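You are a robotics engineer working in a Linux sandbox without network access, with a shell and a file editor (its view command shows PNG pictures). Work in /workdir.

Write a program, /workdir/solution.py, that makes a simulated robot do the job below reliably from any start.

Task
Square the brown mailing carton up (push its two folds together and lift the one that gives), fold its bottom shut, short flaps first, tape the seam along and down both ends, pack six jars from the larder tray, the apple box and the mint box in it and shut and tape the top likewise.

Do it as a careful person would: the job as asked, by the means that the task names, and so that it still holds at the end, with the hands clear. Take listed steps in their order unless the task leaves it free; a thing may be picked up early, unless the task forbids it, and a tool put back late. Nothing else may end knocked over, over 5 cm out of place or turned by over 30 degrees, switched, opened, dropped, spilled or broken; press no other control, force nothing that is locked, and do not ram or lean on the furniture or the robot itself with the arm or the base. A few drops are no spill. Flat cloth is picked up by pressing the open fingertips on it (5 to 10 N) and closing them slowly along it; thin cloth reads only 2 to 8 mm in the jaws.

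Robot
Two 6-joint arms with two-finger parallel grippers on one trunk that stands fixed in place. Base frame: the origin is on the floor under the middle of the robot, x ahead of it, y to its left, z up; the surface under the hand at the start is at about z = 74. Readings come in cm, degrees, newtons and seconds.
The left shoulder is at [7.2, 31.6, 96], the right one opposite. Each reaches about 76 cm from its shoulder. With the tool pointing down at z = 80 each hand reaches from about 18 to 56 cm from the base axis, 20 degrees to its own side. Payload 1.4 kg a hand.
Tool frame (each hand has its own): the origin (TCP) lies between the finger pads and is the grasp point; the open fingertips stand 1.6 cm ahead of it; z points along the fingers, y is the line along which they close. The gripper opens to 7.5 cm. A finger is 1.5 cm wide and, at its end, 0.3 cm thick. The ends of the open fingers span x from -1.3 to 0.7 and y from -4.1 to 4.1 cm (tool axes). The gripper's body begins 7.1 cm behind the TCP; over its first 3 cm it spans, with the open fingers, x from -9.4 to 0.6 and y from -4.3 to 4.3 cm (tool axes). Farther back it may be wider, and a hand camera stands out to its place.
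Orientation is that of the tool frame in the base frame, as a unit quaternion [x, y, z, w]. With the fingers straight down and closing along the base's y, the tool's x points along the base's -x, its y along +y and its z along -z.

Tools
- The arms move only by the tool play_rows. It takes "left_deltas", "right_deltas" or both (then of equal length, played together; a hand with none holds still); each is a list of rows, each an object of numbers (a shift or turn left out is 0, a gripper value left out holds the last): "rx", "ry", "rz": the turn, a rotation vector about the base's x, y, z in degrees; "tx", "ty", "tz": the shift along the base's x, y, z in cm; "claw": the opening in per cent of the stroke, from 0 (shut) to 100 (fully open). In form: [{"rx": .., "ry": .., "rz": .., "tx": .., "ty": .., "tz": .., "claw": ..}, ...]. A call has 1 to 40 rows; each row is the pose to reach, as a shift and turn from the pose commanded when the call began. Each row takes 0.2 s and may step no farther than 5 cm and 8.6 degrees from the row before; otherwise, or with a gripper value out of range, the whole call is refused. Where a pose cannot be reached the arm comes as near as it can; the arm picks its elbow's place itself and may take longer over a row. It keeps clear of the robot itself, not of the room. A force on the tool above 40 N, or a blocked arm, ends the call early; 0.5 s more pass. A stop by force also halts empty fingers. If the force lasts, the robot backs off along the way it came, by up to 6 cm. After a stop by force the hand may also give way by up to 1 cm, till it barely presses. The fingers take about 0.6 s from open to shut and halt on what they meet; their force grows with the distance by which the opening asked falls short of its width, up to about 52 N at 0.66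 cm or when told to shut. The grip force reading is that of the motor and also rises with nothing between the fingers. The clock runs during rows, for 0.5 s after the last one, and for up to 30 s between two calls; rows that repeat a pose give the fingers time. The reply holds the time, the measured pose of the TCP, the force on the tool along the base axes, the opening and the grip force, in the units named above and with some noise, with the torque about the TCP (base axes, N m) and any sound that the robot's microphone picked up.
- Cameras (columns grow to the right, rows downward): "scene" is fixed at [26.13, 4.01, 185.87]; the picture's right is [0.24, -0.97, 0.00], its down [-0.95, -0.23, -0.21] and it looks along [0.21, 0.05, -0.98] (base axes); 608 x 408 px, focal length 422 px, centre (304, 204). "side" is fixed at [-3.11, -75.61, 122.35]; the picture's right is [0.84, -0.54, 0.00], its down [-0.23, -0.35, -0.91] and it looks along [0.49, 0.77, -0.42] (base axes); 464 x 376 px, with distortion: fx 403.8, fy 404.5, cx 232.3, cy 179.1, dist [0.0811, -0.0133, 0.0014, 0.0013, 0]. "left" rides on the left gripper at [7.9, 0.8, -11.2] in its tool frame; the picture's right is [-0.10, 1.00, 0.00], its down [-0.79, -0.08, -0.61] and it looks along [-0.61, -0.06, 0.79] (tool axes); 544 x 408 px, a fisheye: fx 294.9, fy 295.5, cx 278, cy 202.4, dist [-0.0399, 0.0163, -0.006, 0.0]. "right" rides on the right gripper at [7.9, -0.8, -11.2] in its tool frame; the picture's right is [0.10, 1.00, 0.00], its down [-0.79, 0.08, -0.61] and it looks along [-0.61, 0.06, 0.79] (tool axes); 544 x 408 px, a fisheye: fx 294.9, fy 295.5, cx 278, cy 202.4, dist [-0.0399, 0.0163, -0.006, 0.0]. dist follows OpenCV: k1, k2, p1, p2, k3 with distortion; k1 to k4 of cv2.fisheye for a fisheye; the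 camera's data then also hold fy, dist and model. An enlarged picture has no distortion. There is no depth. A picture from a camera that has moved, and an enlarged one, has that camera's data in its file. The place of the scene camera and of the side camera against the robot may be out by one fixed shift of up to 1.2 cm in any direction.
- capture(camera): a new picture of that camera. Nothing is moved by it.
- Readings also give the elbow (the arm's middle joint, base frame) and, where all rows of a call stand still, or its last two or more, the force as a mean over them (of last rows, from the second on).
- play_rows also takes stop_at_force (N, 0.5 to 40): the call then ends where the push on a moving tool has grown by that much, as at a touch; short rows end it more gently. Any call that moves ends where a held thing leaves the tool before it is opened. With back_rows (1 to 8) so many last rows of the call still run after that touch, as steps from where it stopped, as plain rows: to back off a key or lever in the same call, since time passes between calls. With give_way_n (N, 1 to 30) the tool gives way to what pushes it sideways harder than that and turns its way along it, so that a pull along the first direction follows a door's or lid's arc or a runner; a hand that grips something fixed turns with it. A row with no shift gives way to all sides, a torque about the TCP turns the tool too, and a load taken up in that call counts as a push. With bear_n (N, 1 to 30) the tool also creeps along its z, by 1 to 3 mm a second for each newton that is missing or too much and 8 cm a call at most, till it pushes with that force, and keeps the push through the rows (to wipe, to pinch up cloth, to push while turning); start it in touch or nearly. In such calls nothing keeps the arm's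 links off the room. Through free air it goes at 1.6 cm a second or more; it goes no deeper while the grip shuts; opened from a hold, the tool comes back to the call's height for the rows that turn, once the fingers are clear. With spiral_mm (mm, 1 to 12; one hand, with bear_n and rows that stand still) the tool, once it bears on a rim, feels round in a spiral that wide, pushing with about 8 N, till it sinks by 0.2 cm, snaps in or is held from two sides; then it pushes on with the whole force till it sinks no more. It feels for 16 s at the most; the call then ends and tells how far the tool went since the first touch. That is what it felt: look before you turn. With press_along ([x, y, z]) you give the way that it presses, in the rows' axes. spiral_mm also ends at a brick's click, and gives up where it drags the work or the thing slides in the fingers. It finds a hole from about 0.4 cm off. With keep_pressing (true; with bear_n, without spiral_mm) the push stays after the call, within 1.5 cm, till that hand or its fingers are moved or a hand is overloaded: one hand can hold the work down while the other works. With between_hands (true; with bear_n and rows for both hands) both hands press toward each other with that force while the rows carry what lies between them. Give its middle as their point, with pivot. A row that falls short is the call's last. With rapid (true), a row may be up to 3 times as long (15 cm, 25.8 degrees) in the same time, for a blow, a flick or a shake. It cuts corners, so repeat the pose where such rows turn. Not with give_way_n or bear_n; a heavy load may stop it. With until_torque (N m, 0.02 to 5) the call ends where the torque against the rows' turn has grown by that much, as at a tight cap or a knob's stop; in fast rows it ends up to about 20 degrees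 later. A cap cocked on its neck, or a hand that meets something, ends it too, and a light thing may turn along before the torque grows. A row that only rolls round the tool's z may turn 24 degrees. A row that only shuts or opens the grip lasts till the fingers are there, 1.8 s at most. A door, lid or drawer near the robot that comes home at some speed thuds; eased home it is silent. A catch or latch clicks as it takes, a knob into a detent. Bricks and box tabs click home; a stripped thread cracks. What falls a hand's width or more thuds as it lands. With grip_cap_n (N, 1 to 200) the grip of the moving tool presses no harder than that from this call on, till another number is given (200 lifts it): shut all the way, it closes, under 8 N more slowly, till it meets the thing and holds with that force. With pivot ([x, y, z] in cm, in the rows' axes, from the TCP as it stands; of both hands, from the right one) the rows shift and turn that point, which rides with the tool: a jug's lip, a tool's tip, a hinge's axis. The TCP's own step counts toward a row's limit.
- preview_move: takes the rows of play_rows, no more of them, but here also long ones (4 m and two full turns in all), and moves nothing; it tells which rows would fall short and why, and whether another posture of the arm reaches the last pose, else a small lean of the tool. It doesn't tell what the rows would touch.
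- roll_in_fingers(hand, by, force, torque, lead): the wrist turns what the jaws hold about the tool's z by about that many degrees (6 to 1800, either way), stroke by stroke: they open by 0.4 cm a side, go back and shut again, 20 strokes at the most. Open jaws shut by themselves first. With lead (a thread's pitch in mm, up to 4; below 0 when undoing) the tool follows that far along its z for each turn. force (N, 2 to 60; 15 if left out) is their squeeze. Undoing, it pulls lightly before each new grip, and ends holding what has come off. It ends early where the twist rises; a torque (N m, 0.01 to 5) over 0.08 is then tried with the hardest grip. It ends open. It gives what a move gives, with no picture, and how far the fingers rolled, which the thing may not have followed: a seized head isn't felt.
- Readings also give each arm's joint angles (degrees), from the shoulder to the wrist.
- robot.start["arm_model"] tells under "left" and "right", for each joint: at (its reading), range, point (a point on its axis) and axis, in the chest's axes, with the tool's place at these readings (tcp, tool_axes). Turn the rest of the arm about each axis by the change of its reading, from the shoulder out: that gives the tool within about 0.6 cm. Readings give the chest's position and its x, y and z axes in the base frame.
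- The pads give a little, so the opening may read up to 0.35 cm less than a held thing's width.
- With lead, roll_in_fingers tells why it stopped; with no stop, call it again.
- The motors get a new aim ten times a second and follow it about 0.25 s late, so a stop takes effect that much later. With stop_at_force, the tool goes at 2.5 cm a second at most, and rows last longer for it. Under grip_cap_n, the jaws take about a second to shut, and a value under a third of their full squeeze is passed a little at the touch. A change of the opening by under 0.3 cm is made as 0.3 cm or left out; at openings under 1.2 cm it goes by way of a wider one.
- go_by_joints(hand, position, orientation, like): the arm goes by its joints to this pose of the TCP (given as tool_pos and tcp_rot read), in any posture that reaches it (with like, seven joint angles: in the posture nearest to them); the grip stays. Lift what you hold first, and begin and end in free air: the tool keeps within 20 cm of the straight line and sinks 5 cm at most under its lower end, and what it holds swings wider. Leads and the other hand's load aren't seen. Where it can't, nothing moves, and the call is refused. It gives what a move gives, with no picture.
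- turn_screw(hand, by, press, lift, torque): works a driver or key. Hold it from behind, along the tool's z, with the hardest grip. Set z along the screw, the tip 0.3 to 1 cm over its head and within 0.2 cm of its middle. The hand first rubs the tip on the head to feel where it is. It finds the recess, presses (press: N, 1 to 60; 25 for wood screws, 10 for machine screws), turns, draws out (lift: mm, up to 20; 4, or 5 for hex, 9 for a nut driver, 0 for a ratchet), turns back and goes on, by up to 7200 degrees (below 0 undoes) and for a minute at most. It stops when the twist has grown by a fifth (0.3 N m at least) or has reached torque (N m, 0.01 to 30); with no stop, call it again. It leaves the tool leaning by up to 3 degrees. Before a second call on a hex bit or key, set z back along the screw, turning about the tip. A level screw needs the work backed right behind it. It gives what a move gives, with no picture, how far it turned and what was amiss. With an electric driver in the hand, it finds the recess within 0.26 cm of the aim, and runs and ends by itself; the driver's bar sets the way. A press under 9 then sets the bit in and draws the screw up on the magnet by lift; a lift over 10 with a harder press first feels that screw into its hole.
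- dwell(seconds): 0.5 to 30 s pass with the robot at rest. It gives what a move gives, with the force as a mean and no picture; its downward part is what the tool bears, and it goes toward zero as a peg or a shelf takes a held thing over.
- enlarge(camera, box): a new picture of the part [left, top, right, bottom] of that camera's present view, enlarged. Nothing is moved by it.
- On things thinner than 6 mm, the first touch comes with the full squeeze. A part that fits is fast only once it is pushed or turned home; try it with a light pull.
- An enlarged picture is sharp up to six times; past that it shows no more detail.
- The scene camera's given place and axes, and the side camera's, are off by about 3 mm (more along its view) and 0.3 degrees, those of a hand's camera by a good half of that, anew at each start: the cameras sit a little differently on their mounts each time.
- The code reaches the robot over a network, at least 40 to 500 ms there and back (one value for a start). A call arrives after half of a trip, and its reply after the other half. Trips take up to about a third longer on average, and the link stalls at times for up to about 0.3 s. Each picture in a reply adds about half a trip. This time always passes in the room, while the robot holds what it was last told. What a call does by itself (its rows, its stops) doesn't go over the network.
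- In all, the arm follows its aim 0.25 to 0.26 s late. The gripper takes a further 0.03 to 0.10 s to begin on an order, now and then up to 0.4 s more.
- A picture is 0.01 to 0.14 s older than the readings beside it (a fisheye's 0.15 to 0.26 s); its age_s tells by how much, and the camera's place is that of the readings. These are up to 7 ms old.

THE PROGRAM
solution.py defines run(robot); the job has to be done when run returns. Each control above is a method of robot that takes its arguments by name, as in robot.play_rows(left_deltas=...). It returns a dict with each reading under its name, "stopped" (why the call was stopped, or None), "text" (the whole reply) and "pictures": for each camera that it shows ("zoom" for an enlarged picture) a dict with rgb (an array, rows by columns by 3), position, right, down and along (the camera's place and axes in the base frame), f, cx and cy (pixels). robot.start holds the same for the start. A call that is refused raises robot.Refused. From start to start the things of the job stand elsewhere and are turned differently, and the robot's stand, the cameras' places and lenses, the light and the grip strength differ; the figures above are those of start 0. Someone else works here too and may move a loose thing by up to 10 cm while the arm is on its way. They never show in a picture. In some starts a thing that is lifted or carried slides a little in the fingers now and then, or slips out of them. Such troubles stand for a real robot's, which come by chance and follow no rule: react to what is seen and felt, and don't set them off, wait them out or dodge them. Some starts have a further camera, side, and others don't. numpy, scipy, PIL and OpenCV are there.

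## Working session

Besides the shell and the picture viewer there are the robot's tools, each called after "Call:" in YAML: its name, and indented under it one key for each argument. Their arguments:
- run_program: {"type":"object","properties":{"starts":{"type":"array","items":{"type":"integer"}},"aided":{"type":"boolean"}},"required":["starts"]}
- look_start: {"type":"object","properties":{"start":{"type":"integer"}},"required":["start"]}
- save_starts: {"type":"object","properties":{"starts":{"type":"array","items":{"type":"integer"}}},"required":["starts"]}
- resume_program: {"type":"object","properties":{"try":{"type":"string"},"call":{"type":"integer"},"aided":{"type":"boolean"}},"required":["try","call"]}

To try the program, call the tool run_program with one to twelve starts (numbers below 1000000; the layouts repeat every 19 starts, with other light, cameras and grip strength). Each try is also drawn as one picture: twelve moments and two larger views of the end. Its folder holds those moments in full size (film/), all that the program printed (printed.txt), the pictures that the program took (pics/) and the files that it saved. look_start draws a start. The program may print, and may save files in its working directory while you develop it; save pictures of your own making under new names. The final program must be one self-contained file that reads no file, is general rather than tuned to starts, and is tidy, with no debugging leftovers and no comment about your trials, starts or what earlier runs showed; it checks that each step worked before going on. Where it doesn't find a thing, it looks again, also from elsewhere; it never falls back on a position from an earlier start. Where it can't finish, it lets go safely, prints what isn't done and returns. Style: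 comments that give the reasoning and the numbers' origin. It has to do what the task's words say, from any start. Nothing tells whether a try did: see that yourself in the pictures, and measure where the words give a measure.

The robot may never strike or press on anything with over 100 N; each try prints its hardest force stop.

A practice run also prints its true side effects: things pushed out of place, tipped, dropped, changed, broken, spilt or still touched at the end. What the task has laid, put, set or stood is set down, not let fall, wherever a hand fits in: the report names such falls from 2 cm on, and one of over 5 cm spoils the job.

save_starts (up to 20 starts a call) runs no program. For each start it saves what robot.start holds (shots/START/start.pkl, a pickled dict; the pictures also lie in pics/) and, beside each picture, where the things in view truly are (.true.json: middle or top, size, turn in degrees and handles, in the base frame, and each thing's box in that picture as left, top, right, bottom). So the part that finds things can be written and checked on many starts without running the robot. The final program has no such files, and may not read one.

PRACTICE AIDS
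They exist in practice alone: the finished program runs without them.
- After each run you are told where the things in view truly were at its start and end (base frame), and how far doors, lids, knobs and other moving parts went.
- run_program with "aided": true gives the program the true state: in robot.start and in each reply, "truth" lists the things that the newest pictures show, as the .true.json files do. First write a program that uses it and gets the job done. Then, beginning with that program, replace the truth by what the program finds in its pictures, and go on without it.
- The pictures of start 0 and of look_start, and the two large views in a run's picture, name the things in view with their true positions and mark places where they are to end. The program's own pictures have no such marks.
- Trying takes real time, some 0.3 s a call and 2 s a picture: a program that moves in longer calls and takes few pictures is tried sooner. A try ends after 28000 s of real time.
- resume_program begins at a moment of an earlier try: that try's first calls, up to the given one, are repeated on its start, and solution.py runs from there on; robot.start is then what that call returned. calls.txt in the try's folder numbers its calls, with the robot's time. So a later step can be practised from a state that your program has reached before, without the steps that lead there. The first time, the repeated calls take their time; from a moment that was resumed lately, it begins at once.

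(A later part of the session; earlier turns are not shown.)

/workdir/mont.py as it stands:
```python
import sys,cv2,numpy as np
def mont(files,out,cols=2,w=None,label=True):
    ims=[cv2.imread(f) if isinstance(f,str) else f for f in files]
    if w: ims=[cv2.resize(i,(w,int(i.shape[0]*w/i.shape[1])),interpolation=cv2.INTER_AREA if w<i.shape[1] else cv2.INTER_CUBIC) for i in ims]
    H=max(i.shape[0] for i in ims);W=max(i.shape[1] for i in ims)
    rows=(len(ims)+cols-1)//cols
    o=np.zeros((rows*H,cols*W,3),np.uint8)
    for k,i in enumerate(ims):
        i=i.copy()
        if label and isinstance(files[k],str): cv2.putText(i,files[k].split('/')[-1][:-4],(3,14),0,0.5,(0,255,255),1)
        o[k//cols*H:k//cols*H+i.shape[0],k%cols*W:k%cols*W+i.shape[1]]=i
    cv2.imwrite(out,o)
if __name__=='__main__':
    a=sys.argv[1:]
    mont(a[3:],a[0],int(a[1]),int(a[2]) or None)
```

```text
truly, at the start (base frame, cm): brown mailing carton middle [40.5, 8.6, 74.2], turned -95.0 degrees; jar middle [36.6, 32.3, 77.7], turned -90.0 degrees; brown mailing carton inside top [36.3, 8.9, 81.8], turned -95.0 degrees; jar middle [44.5, 40.7, 77.7], turned -81.0 degrees; jar middle [52.4, 40.7, 77.7], turned -90.0 degrees; jar middle [44.5, 32.3, 77.7], turned -99.0 degrees; jar middle [52.4, 32.3, 77.7], turned -81.0 degrees; jar middle [36.6, 40.7, 77.7], turned -99.0 degrees; apple box middle [42.1, -37.8, 77.6], turned -76.0 degrees; mint box middle [49.2, -38.5, 77.6], turned -74.0 degrees; brown mailing carton back bottom flap middle [30.7, -5.7, 75.1], turned to 0.0 degrees (shut 90.0, open 0.0); brown mailing carton back wall middle [39.3, -6.4, 75.1], turned to 178.0 degrees (shut 90.0, open 0.0); brown mailing carton front bottom flap middle [31.9, 9.3, 74.2], turned to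 0.0 degrees (shut 90.0, open 0.0); larder tray middle [44.5, 36.5, 74.7], turned -90.0 degrees; brown mailing carton left bottom flap middle [32.5, 12.7, 74.8], turned to 0.0 degrees (shut 90.0, open 0.0); brown mailing carton back top flap middle [47.9, -7.1, 75.1], turned to 0.0 degrees (shut 90.0, open 0.0)
truly, at the end (base frame, cm): brown mailing carton middle [46.3, 3.2, 79.0], turned -50.0 degrees; jar middle [34.1, -0.9, 78.0], turned -50.0 degrees; brown mailing carton inside top [40.4, -1.7, 74.8], turned -50.0 degrees; jar middle [34.6, 4.1, 78.0], turned -153.0 degrees; jar middle [40.7, 4.5, 78.0], turned -175.0 degrees; jar middle [39.8, -1.0, 77.6], turned -143.0 degrees; jar middle [44.8, -0.1, 77.8], turned -167.0 degrees; jar middle [37.7, -5.5, 77.8], turned 20.0 degrees; apple box middle [47.3, -5.9, 78.3], turned -47.0 degrees; mint box middle [41.6, -9.6, 78.3], turned 79.0 degrees; larder tray middle [44.5, 36.5, 74.7], turned -90.0 degrees; red tape gun middle [47.8, -25.3, 76.9], turned 7.0 degrees; brown mailing carton back wall middle [34.3, -6.4, 79.0], turned to 88.9 degrees (shut 90.0, open 0.0); brown mailing carton back top flap middle [37.2, -3.9, 83.8], turned to 90.3 degrees (shut 90.0, open 0.0); brown mailing carton right top flap middle [45.1, -7.2, 83.4], turned to 90.0 degrees (shut 90.0, open 0.0); brown mailing carton left wall middle [33.2, 7.0, 79.0], turned to 91.1 degrees (shut 90.0, open 0.0)
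truly, parts that move: brown mailing carton back bottom flap turns from 90 (shut) to 0 (open) degrees: 0 at the start, -13 to 90.3 on the way, 90 at the end; brown mailing carton back wall turns from 90 (shut) to 0 (open) degrees: 178 at the start, 45 to 178 on the way, 88.9 at the end; brown mailing carton front bottom flap turns from 90 (shut) to 0 (open) degrees: 0 at the start, -1.5 to 90.3 on the way, 90 at the end; brown mailing carton left bottom flap turns from 90 (shut) to 0 (open) degrees: 0 at the start, 0 to 106.7 on the way, 89.7 at the end; brown mailing carton back top flap turns from 90 (shut) to 0 (open) degrees: 0 at the start, -1.4 to 90.3 on the way, 90.3 at the end; brown mailing carton left wall turns from 90 (shut) to 0 (open) degrees: 2 at the start, 2 to 103.6 on the way, 91.1 at the end; brown mailing carton left top flap turns from 90 (shut) to 0 (open) degrees: 0 at the start, -0.4 to 98.1 on the way, 90 at the end; brown mailing carton right wall turns from 90 (shut) to 0 (open) degrees: 2 at the start, 2 to 135 on the way, 91.1 at the end
Done: the carton is packed and taped.

start 264: the program ran to its end; ended at 879 s after 448 calls; force stops 0; side effects: none; picture: runs/101_start264/film.png
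truly, at the start (base frame, cm): brown mailing carton middle [41.9, 4.4, 74.2], turned -64.0 degrees; jar middle [49.5, 27.3, 77.7], turned -99.0 degrees; brown mailing carton inside top [38.1, 2.5, 81.8], turned -64.0 degrees; jar middle [41.6, 35.7, 77.7], turned -99.0 degrees; jar middle [49.5, 35.7, 77.7], turned -81.0 degrees; jar middle [57.4, 35.7, 77.7], turned -90.0 degrees; jar middle [57.4, 27.3, 77.7], turned -81.0 degrees; jar middle [41.6, 27.3, 77.7], turned -90.0 degrees; apple box middle [46.9, -43.6, 77.6], turned -105.0 degrees; mint box middle [56.9, -42.1, 77.6], turned -77.0 degrees; brown mailing carton front bottom flap middle [34.2, 0.5, 74.2], turned to 0.0 degrees (shut 90.0, open 0.0); brown mailing carton left bottom flap middle [33.0, 3.9, 74.8], turned to 0.0 degrees (shut 90.0, open 0.0); brown mailing carton back bottom flap middle [40.8, -12.9, 75.1], turned to 0.0 degrees (shut 90.0, open 0.0); brown mailing carton left wall middle [40.4, 7.5, 74.8], turned to 2.0 degrees (shut 90.0, open 0.0); brown mailing carton right bottom flap middle [42.7, -15.9, 74.4], turned to -0.0 degrees (shut 90.0, open 0.0); brown mailing carton back wall middle [48.6, -9.1, 75.1], turned to 178.0 degrees (shut 90.0, open 0.0)
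truly, at the end (base frame, cm): brown mailing carton middle [44.5, 2.3, 79.0], turned -51.0 degrees; jar middle [32.3, -2.1, 78.0], turned -40.0 degrees; brown mailing carton inside top [38.5, -2.5, 74.8], turned -51.0 degrees; jar middle [33.2, 2.8, 78.0], turned -160.0 degrees; jar middle [39.4, 3.2, 78.0], turned -119.0 degrees; jar middle [38.3, -2.6, 77.6], turned -126.0 degrees; jar middle [43.2, -1.4, 77.9], turned -117.0 degrees; jar middle [35.8, -6.9, 77.8], turned 57.0 degrees; apple box middle [45.7, -7.4, 78.3], turned -48.0 degrees; mint box middle [40.5, -10.9, 78.3], turned -102.0 degrees; larder tray middle [49.5, 31.5, 74.7], turned -90.0 degrees; red tape gun middle [53.5, -28.9, 76.9], turned -10.0 degrees; brown mailing carton back wall middle [33.0, -7.9, 79.0], turned to 92.6 degrees (shut 90.0, open 0.0); brown mailing carton right top flap middle [43.3, -8.6, 83.4], turned to 90.0 degrees (shut 90.0, open 0.0); brown mailing carton back top flap middle [35.9, -5.5, 83.8], turned to 90.3 degrees (shut 90.0, open 0.0); brown mailing carton left wall middle [31.7, 5.9, 79.0], turned to 87.4 degrees (shut 90.0, open 0.0)
truly, parts that move: brown mailing carton front bottom flap turns from 90 (shut) to 0 (open) degrees: 0 at the start, 0 to 90.3 on the way, 90.1 at the end; brown mailing carton left bottom flap turns from 90 (shut) to 0 (open) degrees: 0 at the start, 0 to 102.3 on the way, 89.7 at the end; brown mailing carton back bottom flap turns from 90 (shut) to 0 (open) degrees: 0 at the start, -11.5 to 90.3 on the way, 90 at the end; brown mailing carton left wall turns from 90 (shut) to 0 (open) degrees: 2 at the start, 2 to 135 on the way, 87.4 at the end; brown mailing carton right bottom flap turns from 90 (shut) to 0 (open) degrees: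 -0 at the start, -0 to 108.5 on the way, 89.7 at the end; brown mailing carton back wall turns from 90 (shut) to 0 (open) degrees: 178 at the start, 45 to 178 on the way, 92.6 at the end; brown mailing carton left top flap turns from 90 (shut) to 0 (open) degrees: 0 at the start, -0.3 to 96.8 on the way, 90 at the end; brown mailing carton right wall turns from 90 (shut) to 0 (open) degrees: 2 at the start, 2 to 91.9 on the way, 87.4 at the end
Done: the carton is packed and taped.

start 265: the program ran to its end; ended at 1230 s after 618 calls; force stops 0; side effects: none; picture: runs/101_start265/film.png
truly, at the start (base frame, cm): brown mailing carton middle [39.3, 6.5, 74.2], turned -72.0 degrees; jar middle [36.6, 27.3, 77.7], turned -90.0 degrees; brown mailing carton inside top [35.3, 5.2, 81.8], turned -72.0 degrees; jar middle [36.6, 35.7, 77.7], turned -99.0 degrees; jar middle [52.4, 35.7, 77.7], turned -90.0 degrees; jar middle [44.5, 35.7, 77.7], turned -81.0 degrees; jar middle [44.5, 27.3, 77.7], turned -99.0 degrees; jar middle [52.4, 27.3, 77.7], turned -81.0 degrees; apple box middle [37.7, -44.4, 77.6], turned -100.0 degrees; mint box middle [50.7, -44.4, 77.6], turned -99.0 degrees; brown mailing carton front bottom flap middle [31.1, 3.8, 74.2], turned to 0.0 degrees (shut 90.0, open 0.0); brown mailing carton left bottom flap middle [30.4, 7.2, 74.8], turned to 0.0 degrees (shut 90.0, open 0.0); brown mailing carton back bottom flap middle [35.7, -10.5, 75.1], turned to 0.0 degrees (shut 90.0, open 0.0); brown mailing carton right bottom flap middle [37.2, -13.7, 74.4], turned to -0.0 degrees (shut 90.0, open 0.0); brown mailing carton left wall middle [38.2, 9.8, 74.8], turned to 2.0 degrees (shut 90.0, open 0.0); brown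 mailing carton back wall middle [43.9, -7.8, 75.1], turned to 178.0 degrees (shut 90.0, open 0.0)
truly, at the end (base frame, cm): brown mailing carton middle [46.8, 3.6, 79.0], turned -45.0 degrees; jar middle [35.3, -1.8, 78.0], turned -36.0 degrees; brown mailing carton inside top [41.3, -1.8, 74.8], turned -45.0 degrees; jar middle [35.5, 3.6, 78.0], turned -153.0 degrees; jar middle [41.6, 4.1, 78.0], turned -172.0 degrees; jar middle [40.8, -1.2, 77.6], turned -139.0 degrees; jar middle [45.6, 0.1, 77.8], turned 100.0 degrees; jar middle [39.1, -6.0, 77.8], turned 5.0 degrees; apple box middle [48.5, -5.2, 78.3], turned -42.0 degrees; mint box middle [43.6, -9.6, 78.3], turned -96.0 degrees; larder tray middle [44.5, 31.5, 74.7], turned -90.0 degrees; red tape gun middle [46.4, -26.2, 76.9], turned 18.0 degrees; brown mailing carton back wall middle [36.1, -7.4, 79.0], turned to 91.3 degrees (shut 90.0, open 0.0); brown mailing carton back top flap middle [38.8, -4.7, 83.8], turned to 90.3 degrees (shut 90.0, open 0.0); brown mailing carton right top flap middle [46.6, -7.2, 83.4], turned to 90.0 degrees (shut 90.0, open 0.0); brown mailing carton left wall middle [33.6, 6.1, 79.0], turned to 88.7 degrees (shut 90.0, open 0.0)
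truly, parts that move: brown mailing carton front bottom flap turns from 90 (shut) to 0 (open) degrees: 0 at the start, -0.5 to 90.3 on the way, 90 at the end; brown mailing carton left bottom flap turns from 90 (shut) to 0 (open) degrees: 0 at the start, 0 to 103.3 on the way, 89.7 at the end; brown mailing carton back bottom flap turns from 90 (shut) to 0 (open) degrees: 0 at the start, -11.1 to 90.3 on the way, 90 at the end; brown mailing carton right bottom flap turns from 90 (shut) to 0 (open) degrees: -0 at the start, -0 to 106.6 on the way, 89.7 at the end; brown mailing carton left wall turns from 90 (shut) to 0 (open) degrees: 2 at the start, 2 to 111.9 on the way, 88.7 at the end; brown mailing carton back wall turns from 90 (shut) to 0 (open) degrees: 178 at the start, 45 to 178 on the way, 91.3 at the end; brown mailing carton left top flap turns from 90 (shut) to 0 (open) degrees: 0 at the start, -0.2 to 97.8 on the way, 90 at the end; brown mailing carton right wall turns from 90 (shut) to 0 (open) degrees: 2 at the start, 2 to 135 on the way, 88.7 at the end
Done: the carton is packed and taped.
```

```bash
cd /workdir; cmp solution.py final_1240.py && echo same; ls runs/101_start256/pics/*.png | sed 's/.*pics\///; s/.png//' | tr '\n' ' ' | cut -c480-3000; echo; awk '{printf "%s:%.1f:%s ", $1, $2-p, substr($4,1,3); p=$2}' runs/101_start256/calls.txt | tr ' ' '\n' | sed -n 215,340p | tr '\n' ' '; cat ends2.py
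```

```text
same
 091_zoom 095_scene 096_zoom 097_zoom 098_zoom 099_zoom 100_zoom 101_zoom 102_scene 103_zoom 104_zoom 105_zoom 106_zoom 107_zoom 108_zoom 109_scene 110_zoom 111_zoom 112_zoom 113_zoom 114_zoom 115_zoom 119_right 134_zoom 143_zoom 147_zoom 167_zoom 179_zoom 182_zoom 191_zoom 194_zoom 199_zoom 202_zoom 207_zoom 209_zoom 214_zoom 220_zoom 224_zoom 231_zoom 236_zoom 241_right 248_zoom 249_right 281_zoom 285_zoom 293_zoom 296_zoom 309_zoom 311_zoom 320_zoom 322_left 327_zoom 337_left 339_left 344_zoom 354_left 356_zoom 357_zoom 359_zoom 360_zoom 362_zoom 363_zoom 365_zoom 367_right 380_zoom 

215:1.3:pla 216:7.8:pla 217:0.1:enl 218:0.9:cap 219:2.2:pla 220:2.0:pla 221:1.4:pla 222:3.0:pla 223:1.6:pla 224:2.6:pla 225:1.8:pla 226:1.6:pla 227:1.2:pla 228:1.1:pla 229:2.6:pla 230:2.4:pla 231:3.2:pla 232:1.4:pla 233:1.4:pla 234:1.2:pla 235:1.4:pla 236:1.1:pla 237:2.3:pla 238:1.1:pla 239:1.6:pla 240:3.5:pla 241:4.4:pla 242:6.5:pla 243:3.0:pla 244:1.4:pla 245:1.4:pla 246:1.0:pla 247:1.0:pla 248:0.0:enl 249:6.2:pla 250:5.2:pla 251:0.1:enl 252:2.5:pla 253:1.0:pla 254:0.8:pla 255:1.0:pla 256:2.0:pla 257:0.8:pla 258:0.9:pla 259:0.1:enl 260:5.6:pla 261:3.8:pla 262:0.0:enl 263:2.6:pla 264:1.2:pla 265:1.6:pla 266:2.0:pla 267:1.4:pla 268:3.0:pla 269:1.3:pla 270:0.8:pla 271:1.2:pla 272:2.6:pla 273:2.7:pla 274:0.0:enl 275:9.8:pla 276:0.1:enl 277:2.8:pla 278:6.0:pla 279:5.8:pla 280:1.7:pla 281:1.8:pla 282:1.0:pla 283:3.2:pla 284:0.1:enl 285:6.2:pla 286:0.1:cap 287:1.0:pla 288:2.2:pla 289:1.4:pla 290:1.7:pla 291:0.1:enl 292:6.9:pla 293:2.0:pla 294:3.4:pla 295:1.0:pla 296:1.4:pla 297:2.6:pla 298:1.0:pla 299:2.2:pla 300:0.1:cap 301:5.1:pla 302:0.1:cap 303:1.0:pla 304:2.2:pla 305:1.4:pla 306:1.6:pla 307:0.1:enl 308:5.1:pla 309:2.0:pla 310:3.4:pla 311:1.2:pla 312:1.4:pla 313:2.2:pla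 314:1.0:pla 315:2.3:pla 316:0.1:cap 317:3.9:pla 318:0.1:enl 319:19.5:enl 320:19.4:enl 321:20.2:enl 322:20.3:enl 323:19.9:enl 324:20.0:enl 325:5.0:pla 326:0.1:cap 327:1.2:pla 328:2.1:pla 329:1.4:pla 330:1.4:pla 331:4.7:pla 332:3.0:pla 333:1.4:pla 334:1.4:pla 335:1.0:pla 336:1.0:pla 337:3.0:pla 338:0.1:enl import sys,glob,re,cv2,os,numpy as np
from mont import mont
run=sys.argv[1]; ims=[]
for d in sorted(glob.glob('runs/%s_start*'%run)):
    P=sorted((int(f.split('_')[0]),f.split('_')[1][:-4]) for f in os.listdir(d+'/pics') if f.endswith('png'))
    got=[P[i+2] for i in range(len(P)-2) if P[i][1]=='zoom' and P[i+1]==(P[i][0]+1,'right') and P[i+2][0]-P[i+1][0]>=9 and P[i+2][1]=='zoom']
    print(d[-3:],[(g[0]) for g in got])
    for k,_ in got:
        im=cv2.imread('%s/pics/%03d_zoom.png'%(d,k)); h,w=im.shape[:2]; im=im[h//2-150:h//2+150,w//2-150:w//2+150].copy()
        cv2.putText(im,'%s pic %d'%(d[-3:],k),(3,14),0,0.5,(0,255,255),1); ims.append(im)
mont(ims,'ends.png',6,260)
```

```bash
cd /workdir && cat src/c_things.py
```

```text
# Jars and boxes have their origin in the middle of their top; the gun has it at the front of its handle, x toward the roller.
JAR_RADIUS, JAR_HEIGHT, LID_HEIGHT, TRAY_FLOOR = 2.5, 6.6, 1.3, 0.4
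BOX = vec(5.6, 3.4, 7.2)
GUN_Z, HUB, ROLL_RADIUS, ROLLER, ROLLER_RADIUS = 2.9, vec(5.9, 2.5, 0), 5.35, vec(16.45, -3.4, 0), 1.2


def prism(corners, low, high):
    return np.array([(*corner, z) for z in (low, high) for corner in corners])


def drum(middle, radius, low, high):
    return prism(ring(np.zeros(3), radius, 28, 0)[:, :2], low, high) + middle


def brick(low, high):
    return np.array(list(itertools.product(*(np.linspace(a, b, 3) for a, b in zip(low, high)))))


LID_SOLIDS = [drum((0, 0, 0), JAR_RADIUS - 0.1, -LID_HEIGHT, 0)]
JAR_SOLIDS = [drum((0, 0, 0), JAR_RADIUS - 0.1, -JAR_HEIGHT + 0.2, 0)]
BOX_SOLIDS = [brick(BOX * (-0.5, -0.5, -1), BOX * (0.5, 0.5, 0))]
LABEL_SOLIDS = [brick((-2.3, -1.7, -4.5), (2.3, 1.7, -1.6))]
HANDLE = np.vstack([brick((-13, -1.1, -0.8), (0, 1.1, 0.8)), brick((-13, -0.6, -1.3), (0, 0.6, 1.3))])
GUN_SOLIDS = [drum(HUB, 3.75, 2.4, 2.5), HANDLE]
# The gun from its side plate up: plate, hub, roll, the tape on its way, roller, handle, and the hub's other face.
GUN_PARTS = [("grey", prism([(-1.7, 3.6), (-1.7, -1.5), (16.5, -4.3), (17.2, -3.2), (15, -1), (7.5, 3.6)], -GUN_Z, -2.6)),
             ("red", drum(HUB, 3.75, -2.5, -2.4)), ("gold", drum(HUB, ROLL_RADIUS, -2.4, 2.4)),
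             ("gold", prism([(11, 4.3), (15.3, -4), (16.4, -4.6)], -2.4, 2.4)), ("gold", drum(ROLLER, ROLLER_RADIUS, -2.4, 2.4)),
             ("red", HANDLE), ("red", GUN_SOLIDS[0])]


def tints(view):
    """Red over green and green over blue, as logarithms and counted from the colour that the bench has in this camera."""
    c = blur(log_colours(view.rgb), 0.7)
    return c[..., 0] - c[..., 1] - view.wood[0], c[..., 1] - c[..., 2] - view.wood[1]


def wood_tint(colours):
    c = log_colours(colours).reshape(-1, 3)
    return np.median(c[:, :2] - c[:, 1:], axis=0)


def likeness(view, colour):
    """From 0 to 1. Against the wood, grey reads (-0.2, -0.35), green (-0.5, 0.1), lids and tape (0.2, 0.45),
    and red (0.7, -0.25), or as little as (0.15, -0.3) where it mirrors the lamp."""
    a, b = tints(view)
    margins = {"red": (1.5 * (a - b - 0.35), 1.5 * (a + 0.03)), "green": (1.5 * (-0.25 - a), b + 0.22),
               "gold": (1.3 * (b - 0.2), 0.3 - a + b), "grey": (-0.17 - b, 0.05 - a)}[colour]
    return np.clip(0.5 + 2.5 * np.minimum(*margins), 0, 1)


def colour_image(view, colours, near):
    """The likeness to any of these colours; with "label" among them, gaps as wide as a label (3.3 cm) are filled in."""
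    image = np.max([likeness(view, c) for c in colours if c != "label"], axis=0)
    if "label" in colours:
        image = cv2.morphologyEx(image, cv2.MORPH_CLOSE, disc(min(1.9 * cm_in_pixels(view, near), 40)))
    return image


def silhouette(view, balls, grow=0.0):
    """The pixels that these balls cover."""
    mask = np.zeros(view.rgb.shape[:2], np.uint8)
    for ball in balls:
        if (ball[:3] - view.pose.p) @ view.pose.R[:, 2] > 1:
            middle = np.clip(view.pixel(ball[:3]), -4000, 4000).round().astype(int)
            cv2.circle(mask, tuple(map(int, middle)), int((ball[3] + grow) * cm_in_pixels(view, ball[:3])), 1, -1)
    return mask > 0


def uncovered(view, things):
    return ~silhouette(view, np.vstack([np.zeros((0, 4))] + [thing.shape() for thing in things]), 0.4)


def outline(view, points, n=48):
    """Evenly spread pixels on the outline of a convex solid, with the outward directions."""
    hull = cv2.convexHull(view.pixel(points).astype(np.float32))[:, 0]
    edges = np.roll(hull, -1, 0) - hull
    lengths = np.linalg.norm(edges, axis=1) + 1e-6
    ends = np.cumsum(lengths)
    along = (np.arange(n) + 0.5) / n * ends[-1]
    k = np.searchsorted(ends, along)
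    way = edges[k] / lengths[k, None]
    return hull[k] + way * (along - ends[k] + lengths[k])[:, None], way[:, ::-1] * (1, -1)


def cm_in_pixels(view, point):
    return view.f[0] / ((point - view.pose.p) @ view.pose.R[:, 2] if not view.model else np.linalg.norm(point - view.pose.p))


def outline_score(view, image, solids, pose, reach):
    """How much more of a colour lies just inside than just outside the solids' outlines (1 at best).
    What is out of the picture counts only a little against it."""
    px, out = (np.vstack(v) for v in zip(*(outline(view, pose(solid)) for solid in solids)))
    steps = reach * cm_in_pixels(view, pose.p) * vec(-1, -0.6, -0.25, 0.25, 0.6, 1)
    at = px + steps[:, None, None] * out
    values = ndimage.map_coordinates(image, [at[..., 1], at[..., 0]], order=1, cval=np.nan)
    found = values[:3].mean(0) - values[3:].mean(0)
    return np.nansum(found) / (0.3 * len(found) + 0.7 * np.isfinite(found).sum())


def nudged(pose, v):
    """The pose moved over the bench by v[:2] and turned by v[2] tenths of a radian."""
    return pose.shifted(vec(v[0], v[1], 0)).turned(EZ, 5.73 * v[2]) if len(v) > 2 else pose.shifted(vec(*v, 0))


def climb(score, pose, step, freedoms=3):
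    """The best pose near this one, and its score."""
    first = np.vstack([np.zeros(freedoms), step * np.eye(freedoms)])
    best = optimize.minimize(lambda v: -score(nudged(pose, v)), first[0], method="Nelder-Mead",
                             options=dict(initial_simplex=first, xatol=0.04 * step, fatol=1e-3))
    return nudged(pose, best.x), -best.fun


def blobs(view, image, z, middle, half, radius):
    """Places at a height where a colour fills a disc of this radius, the fullest first."""
    res = 0.25
    pts = grid(Pose((*middle[:2], z)), (-half, half), (-half, half), res)
    ahead = (pts - view.pose.p) @ view.pose.R[:, 2] > 1
    flat = pick(image, view.pixel(pts)) * ahead
    kernel = disc(radius / res).astype(np.float32)
    filled = blur(cv2.filter2D(flat, -1, kernel / kernel.sum()), 3)
    found = []
    while filled.max() > 0.45 and len(found) < 24:
        k = np.unravel_index(filled.argmax(), filled.shape)
        found.append(pts[k])
        filled[np.linalg.norm(pts - pts[k], axis=-1) < max(2 * radius, 3.5)] = 0
    return found


class Rest:
    """One way in which a thing can rest, by its axes and the height of its middle, and what it then looks like.

    parts are (weight, colours, solids); the first one's colours fill a disc of the given radius round the point blob.
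    It looks the same after a turn by period degrees (0 if it is round), and is believed from the score least on.
    """

    def __init__(self, R, middle, height, parts, blob, radius, period, least):
        self.pose, self.middle, self.parts, self.blob = tip_at(height * EZ, R, middle), middle, parts, vec(*blob)
        self.radius, self.period, self.least = radius, period, least

    def guesses(self, point, eye):
        if not self.period:
            return [tip_at(point, self.pose.R, self.blob)]
        # A blob may also be of a side, which shows nearer to the camera.
        away = unit(vec(*(point - eye)[:2], 0)) * self.pose(self.blob)[2]
        return [tip_at(point + d * away, rot(EZ, yaw) @ self.pose.R, self.blob) for d in (0, 0.2, 0.4) for yaw in range(0, self.period, 8)]

    def sightings(self, view, near, half, floor=TABLE, others=(), last=(), possible=lambda point: True):
        """(score, pose) wherever a view shows such a thing at a possible point within half cm of a place, other things
        aside; the best first. At a pose where it was last seen, less of it has to show."""
        shown = uncovered(view, others)
        images = [colour_image(view, colours, near) * shown for _, colours, _ in self.parts]

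        def score(reach, pose):
            return sum(w * outline_score(view, image, solids, pose, reach) for (w, _, solids), image in zip(self.parts, images))

        wide, fine, freedoms = functools.partial(score, 1.0), functools.partial(score, 0.35), 3 if self.period else 2
        guesses = [g for point in filter(possible, blobs(view, images[0], floor + self.pose(self.blob)[2], near, half, self.radius))
                   for g in sorted(self.guesses(point, view.pose.p), key=wide)[-3:]]
        fits, kept = [climb(fine, climb(wide, g, 0.7, freedoms)[0], 0.25, freedoms)[::-1] for g in [*guesses, *last]], []
        for found, pose in sorted(fits, key=lambda f: -f[0]):
            least = self.least * (0.7 if any(change(pose, p) < 2 for p in last) else 1)
            if found > least and all(np.linalg.norm(pose(self.middle) - p(self.middle)) > 3 for _, p in kept):
                kept.append((found, pose))
        return kept


LYING_FLAT = math.cos(math.radians(20))
ON_ROLL = [rot(EY, pitch) @ rot(EX, -90) for pitch in (-20.6, 49.3)]     # with the handle's end down, and with the roller down


class Askew:
    """Any way for the gun to rest other than on its plate: on its roll, on its hub, or leaning on something."""
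    COLOURS = ("grey", "red", "gold")
    CORNERS = np.vstack([solid for _, solid in GUN_PARTS])
    period = 360

    def __init__(self, R):
        self.pose = Pose((0, 0, -(self.CORNERS @ R[2]).min()), R)

    def borne_out(self, view, images, pose):
        """Draws the parts over each other: the area (square cm) that has the right colour, less that which has not."""
        parts = GUN_PARTS if pose.inv()(view.pose.p)[2] > 0 else GUN_PARTS[::-1]
        hulls = [cv2.convexHull(np.clip(view.pixel(pose(solid)), 0, images.shape[1::-1]).round().astype(np.int32)) for _, solid in parts]
        left, top, width, height = cv2.boundingRect(np.vstack(hulls))
        seen = images[top:top + height, left:left + width]
        drawn = np.zeros((height, width, 3), np.float32)
        for (colour, _), hull in zip(parts, hulls):
            cv2.fillConvexPoly(drawn, hull - (left, top), [float(c == colour) for c in self.COLOURS])
        return np.vdot(seen, drawn[:seen.shape[0], :seen.shape[1]]) / cm_in_pixels(view, pose(HUB)) ** 2

    def sightings(self, view, near, half, floor, others, last, possible):
        """As for a Rest. One picture tells no height, so the lowest corner is taken to touch the floor."""
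        shown = uncovered(view, others)
        likes = np.dstack([likeness(view, colour) for colour in self.COLOURS]) * shown[..., None]
        # The plate may mirror the wood, and glare on the tape looks grey: neither counts much against a pose.
        grey, red, gold = np.moveaxis(likes, -1, 0)
        images = np.float32(np.dstack([0.8 * grey - 0.1, 2 * red - 1, 2 * np.maximum(gold, 0.25 * grey) - 1]) * shown[..., None])

        def landed(point, R):
            """The gun with its hub seen at this point."""
            sight = point - view.pose.p
            return tip_at(point + sight / sight[2] * (floor - ((self.CORNERS - HUB) @ R[2]).min() - point[2]), R, HUB)

        def score(pose):
            """Even where it leans on something, its hub is hardly higher than on its roll."""
            return self.borne_out(view, images, pose) - 6 * max(pose(HUB)[2] - floor - ROLL_RADIUS - 1, 0)

        def fitted(pose):
            def moved(v):
                return landed(pose(HUB) + vec(*v[:2], 0), from_rotvec(8 * v[2:]) @ pose.R)
            found = optimize.minimize(lambda v: -score(moved(v)), np.zeros(5), method="Nelder-Mead",
                                      options=dict(initial_simplex=np.eye(6, 5, -1), xatol=0.08, fatol=0.2))
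            return moved(found.x)

        turns = [rot(EZ, yaw) @ rot(EY, pitch) @ rot(EX, roll)
                 for yaw in range(0, 360, 15) for pitch in (-25, 0, 25, 50) for roll in range(0, 360, 30)]
        points = [] if last else filter(possible, blobs(view, likes[..., 1:].max(-1), floor + 5, near, half, 3))
        guesses = sorted((landed(point, R) for point in points for R in turns), key=score)[-16:]
        fits = [climb(score, pose, 0.5)[0] for pose in last] + [fitted(fitted(guess)) for guess in guesses]
        if not fits:
            return []
        # Unless something props it up, it stands exactly on its roll.
        pose = max(fits, key=score)
        on_roll = max((climb(score, landed(pose(HUB), rot(EZ, heading(pose.R[:, 0])) @ R), 0.7)[0] for R in ON_ROLL), key=score)
        pose = on_roll if score(on_roll) > 0.85 * score(pose) else pose
        Bench.note(None, "askew", round(score(pose)), pose(HUB).round(1), pose.R[2].round(2))
        # Seen edge on and with glare on the tape, the gun still makes 40 square cm; no other thing makes more than 10.
        return [(score(pose), pose)] if score(pose) > 25 and pose.R[2, 2] < LYING_FLAT else []


def gun_sits_right(view, gun):
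    """Whether the dark ring round the held gun's hub shows where it should; half a centimetre there is one at the roller."""
    dark = np.minimum(cv2.morphologyEx(blur(log_colours(view.rgb.max(-1)), 1.0), cv2.MORPH_BLACKHAT, disc(7)), 0.8)
    circle, shift = ring(vec(5.8, 2.75, 2.17), 3.85, 72, 0)[:, :3], np.zeros(3)
    for half, pitch, soft in ((1.2, 0.15, 4), (0.2, 0.04, 1)):
        shifts = shift + lattice(-half * np.ones(3), half * np.ones(3), pitch)[:, :3]
        scores = pick(blur(dark, soft), view.pixel(gun(circle + shifts[:, None]))).mean(1)
        shift = shifts[scores.argmax()]
    Bench.note(None, "hub", shift, float(scores.max()))
    return scores.max() > 0.28 and np.linalg.norm(shift) < 0.5


def find_bench_edges(bench):
    """The x of the bench's front edge and the y of its right end: the floor is greyer than the wood."""
    wood = tints(bench)[1] > -0.14
    edges = []
    for axis, band in ((0, np.abs(bench.points[..., 1]) < 45), (1, np.abs(bench.points[..., 0] - 55) < 14)):
        votes = np.where(band & bench.seen, np.where(wood, 1.0, -1.0), 0.0).sum(1 - axis)
        edges.append(np.take(bench.points, np.argmax(np.cumsum(votes)), axis)[0, axis])
    return edges
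```

```bash
cd /workdir && A=runs/101_start256/pics; python3 mont.py m1.png 3 544 $A/000_scene.png $A/337_left.png $A/344_zoom.png $A/354_left.png $A/356_zoom.png $A/380_zoom.png; sed -n '/^class Thing/,/^class Gun/p' src/e_world.py; grep -n "SLOTS" -B6 -A12 src/e_world.py | head -70
```

```text
class Thing:
    """A loose thing. Its kind has a shape (balls), a weight (N) that acts at its middle, and its rests, the proper one first.

    home is where it was first taken from; a fallen one has yet to be found, in whatever rest.
    slack is how far it can slide down between the fingers and still be held.
    """
    squeeze, slack = 200, 1.75

    def __init__(self, name, pose=None):
        self.name, self.pose, self.home, self.fallen = name, pose, None, False

    @property
    def centre(self):
        return self.pose(self.middle)

    @property
    def rest(self):
        return max(self.rests, key=lambda r: r.pose.R[2] @ self.pose.R[2])

    @property
    def top(self):
        """Where fingertips can press on it."""
        return vec(*self.centre[:2], np.max(self.shape()[:, 2:].sum(1)))

    def shape(self, pose=None):
        return placed(pose or self.pose, self.balls)

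    def distance(self, balls):
        return Balls(self.shape()).distance(balls)

    def grips(self):
        """By its top while it stands; else across its middle, at a slant that lets the hand stand it up."""
        if self.rest is self.rests[0]:
            return [top_grip(yaw, -lean) for lean in range(0, 71, 10) for yaw in self.yaws]
        return [tip_at(self.middle, down(yaw, s * lean), vec(-0.3, 0, 0.7))
                for lean in (40, 55, 30, 70, 90, 110, 125, 145, 170, 10) for s in (1, -1) for yaw in self.yaws]


class Jar(Thing):
    weight, middle, tall, yaws = 1.5, vec(0, 0, -JAR_HEIGHT / 2), JAR_HEIGHT, range(0, 360, 30)
    balls = np.vstack([ring(vec(0, 0, z), JAR_RADIUS - 0.8, 8, 0.8) for z in (-0.8, -5.8)] + [chain((0, 0, -2.5), (0, 0, -4.1), JAR_RADIUS)])
    whole = [(0.7, ("gold", "red", "label"), JAR_SOLIDS), (0.3, ("gold",), LID_SOLIDS)]
    rests = [Rest(UPRIGHT, middle, JAR_HEIGHT / 2, [(1, ("gold",), LID_SOLIDS)], (0, 0, 0), 2.1, 0, 0.4),
             Rest(ON_SIDE, middle, JAR_RADIUS, whole, middle, 2.1, 360, 0.3),
             Rest(UPSIDE_DOWN, middle, JAR_HEIGHT / 2, whole, middle, 2.1, 0, 0.3)]

    def jaws(self, grip):
        """Its width between the fingers in this grip."""
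        return 2 * JAR_RADIUS


class Box(Thing):
    weight, middle, tall, yaws = 0.5, vec(0, 0, -BOX[2] / 2), BOX[2], range(0, 360, 90)
    balls = np.column_stack([brick(BOX * (-0.5, -0.5, -1) + 0.7, BOX * (0.5, 0.5, 0) - 0.7), np.full(27, 0.85)])
    squeeze = 12      # light card is spoilt by a hard grip

    def __init__(self, name, colour):
        Thing.__init__(self, name)
        whole = [(1, (colour, "label"), BOX_SOLIDS)]
        # The label sits nearer to the top, which tells the ends of a lying box apart.
        self.rests = [Rest(UPRIGHT, self.middle, BOX[2] / 2, whole, (0, 0, 0), 1.5, 180, 0.28),
                      Rest(ON_FACE, self.middle, BOX[1] / 2, whole + [(-0.1, (colour,), LABEL_SOLIDS)], self.middle, 1.5, 360, 0.3),
                      Rest(ON_SIDE, self.middle, BOX[0] / 2, whole, self.middle, 1.5, 180, 0.3)]

    def jaws(self, grip):
        return BOX[0] if abs(grip.R[0, 1]) > 0.7 else BOX[1]


class Gun(Thing):
353-
354-
355-# Places in the carton for six jars and then the boxes: x, y, the hand's heading, its lean toward the camera, and the offset
356-# at which it comes down. They are the outcome of a numerical search for the widest gap, 0.9 cm, that hand and load keep
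357-# on their way down from the flaps and from what is packed before.
358-Slot = collections.namedtuple("Slot", "x y yaw lean dx dy")
359:SLOTS = [Slot(*s) for s in (
360-    (4.3, 4.7, 279, 2, -0.8, -1.0), (7.9, 0.3, 169, 3, -0.7, -1.8), (4.3, -4.4, 133, 10, -2.1, 0.6), (0.9, -0.1, 186, 0, -1.4, 0.2),
361-    (-2.0, -4.7, 90, 3, -2.9, 0.9), (-1.5, 4.7, 274, 3, -2.9, -0.9), (-7.7, -2.6, 363, 23, 0.7, 2.3), (-7.2, 4.0, 309, 5, 0.2, -0.6))]
362-
363-
364-def slot_pose(slot, tall):
365-    return Pose((slot.x, slot.y, FLOOR + tall), rot(EZ, slot.yaw))
```

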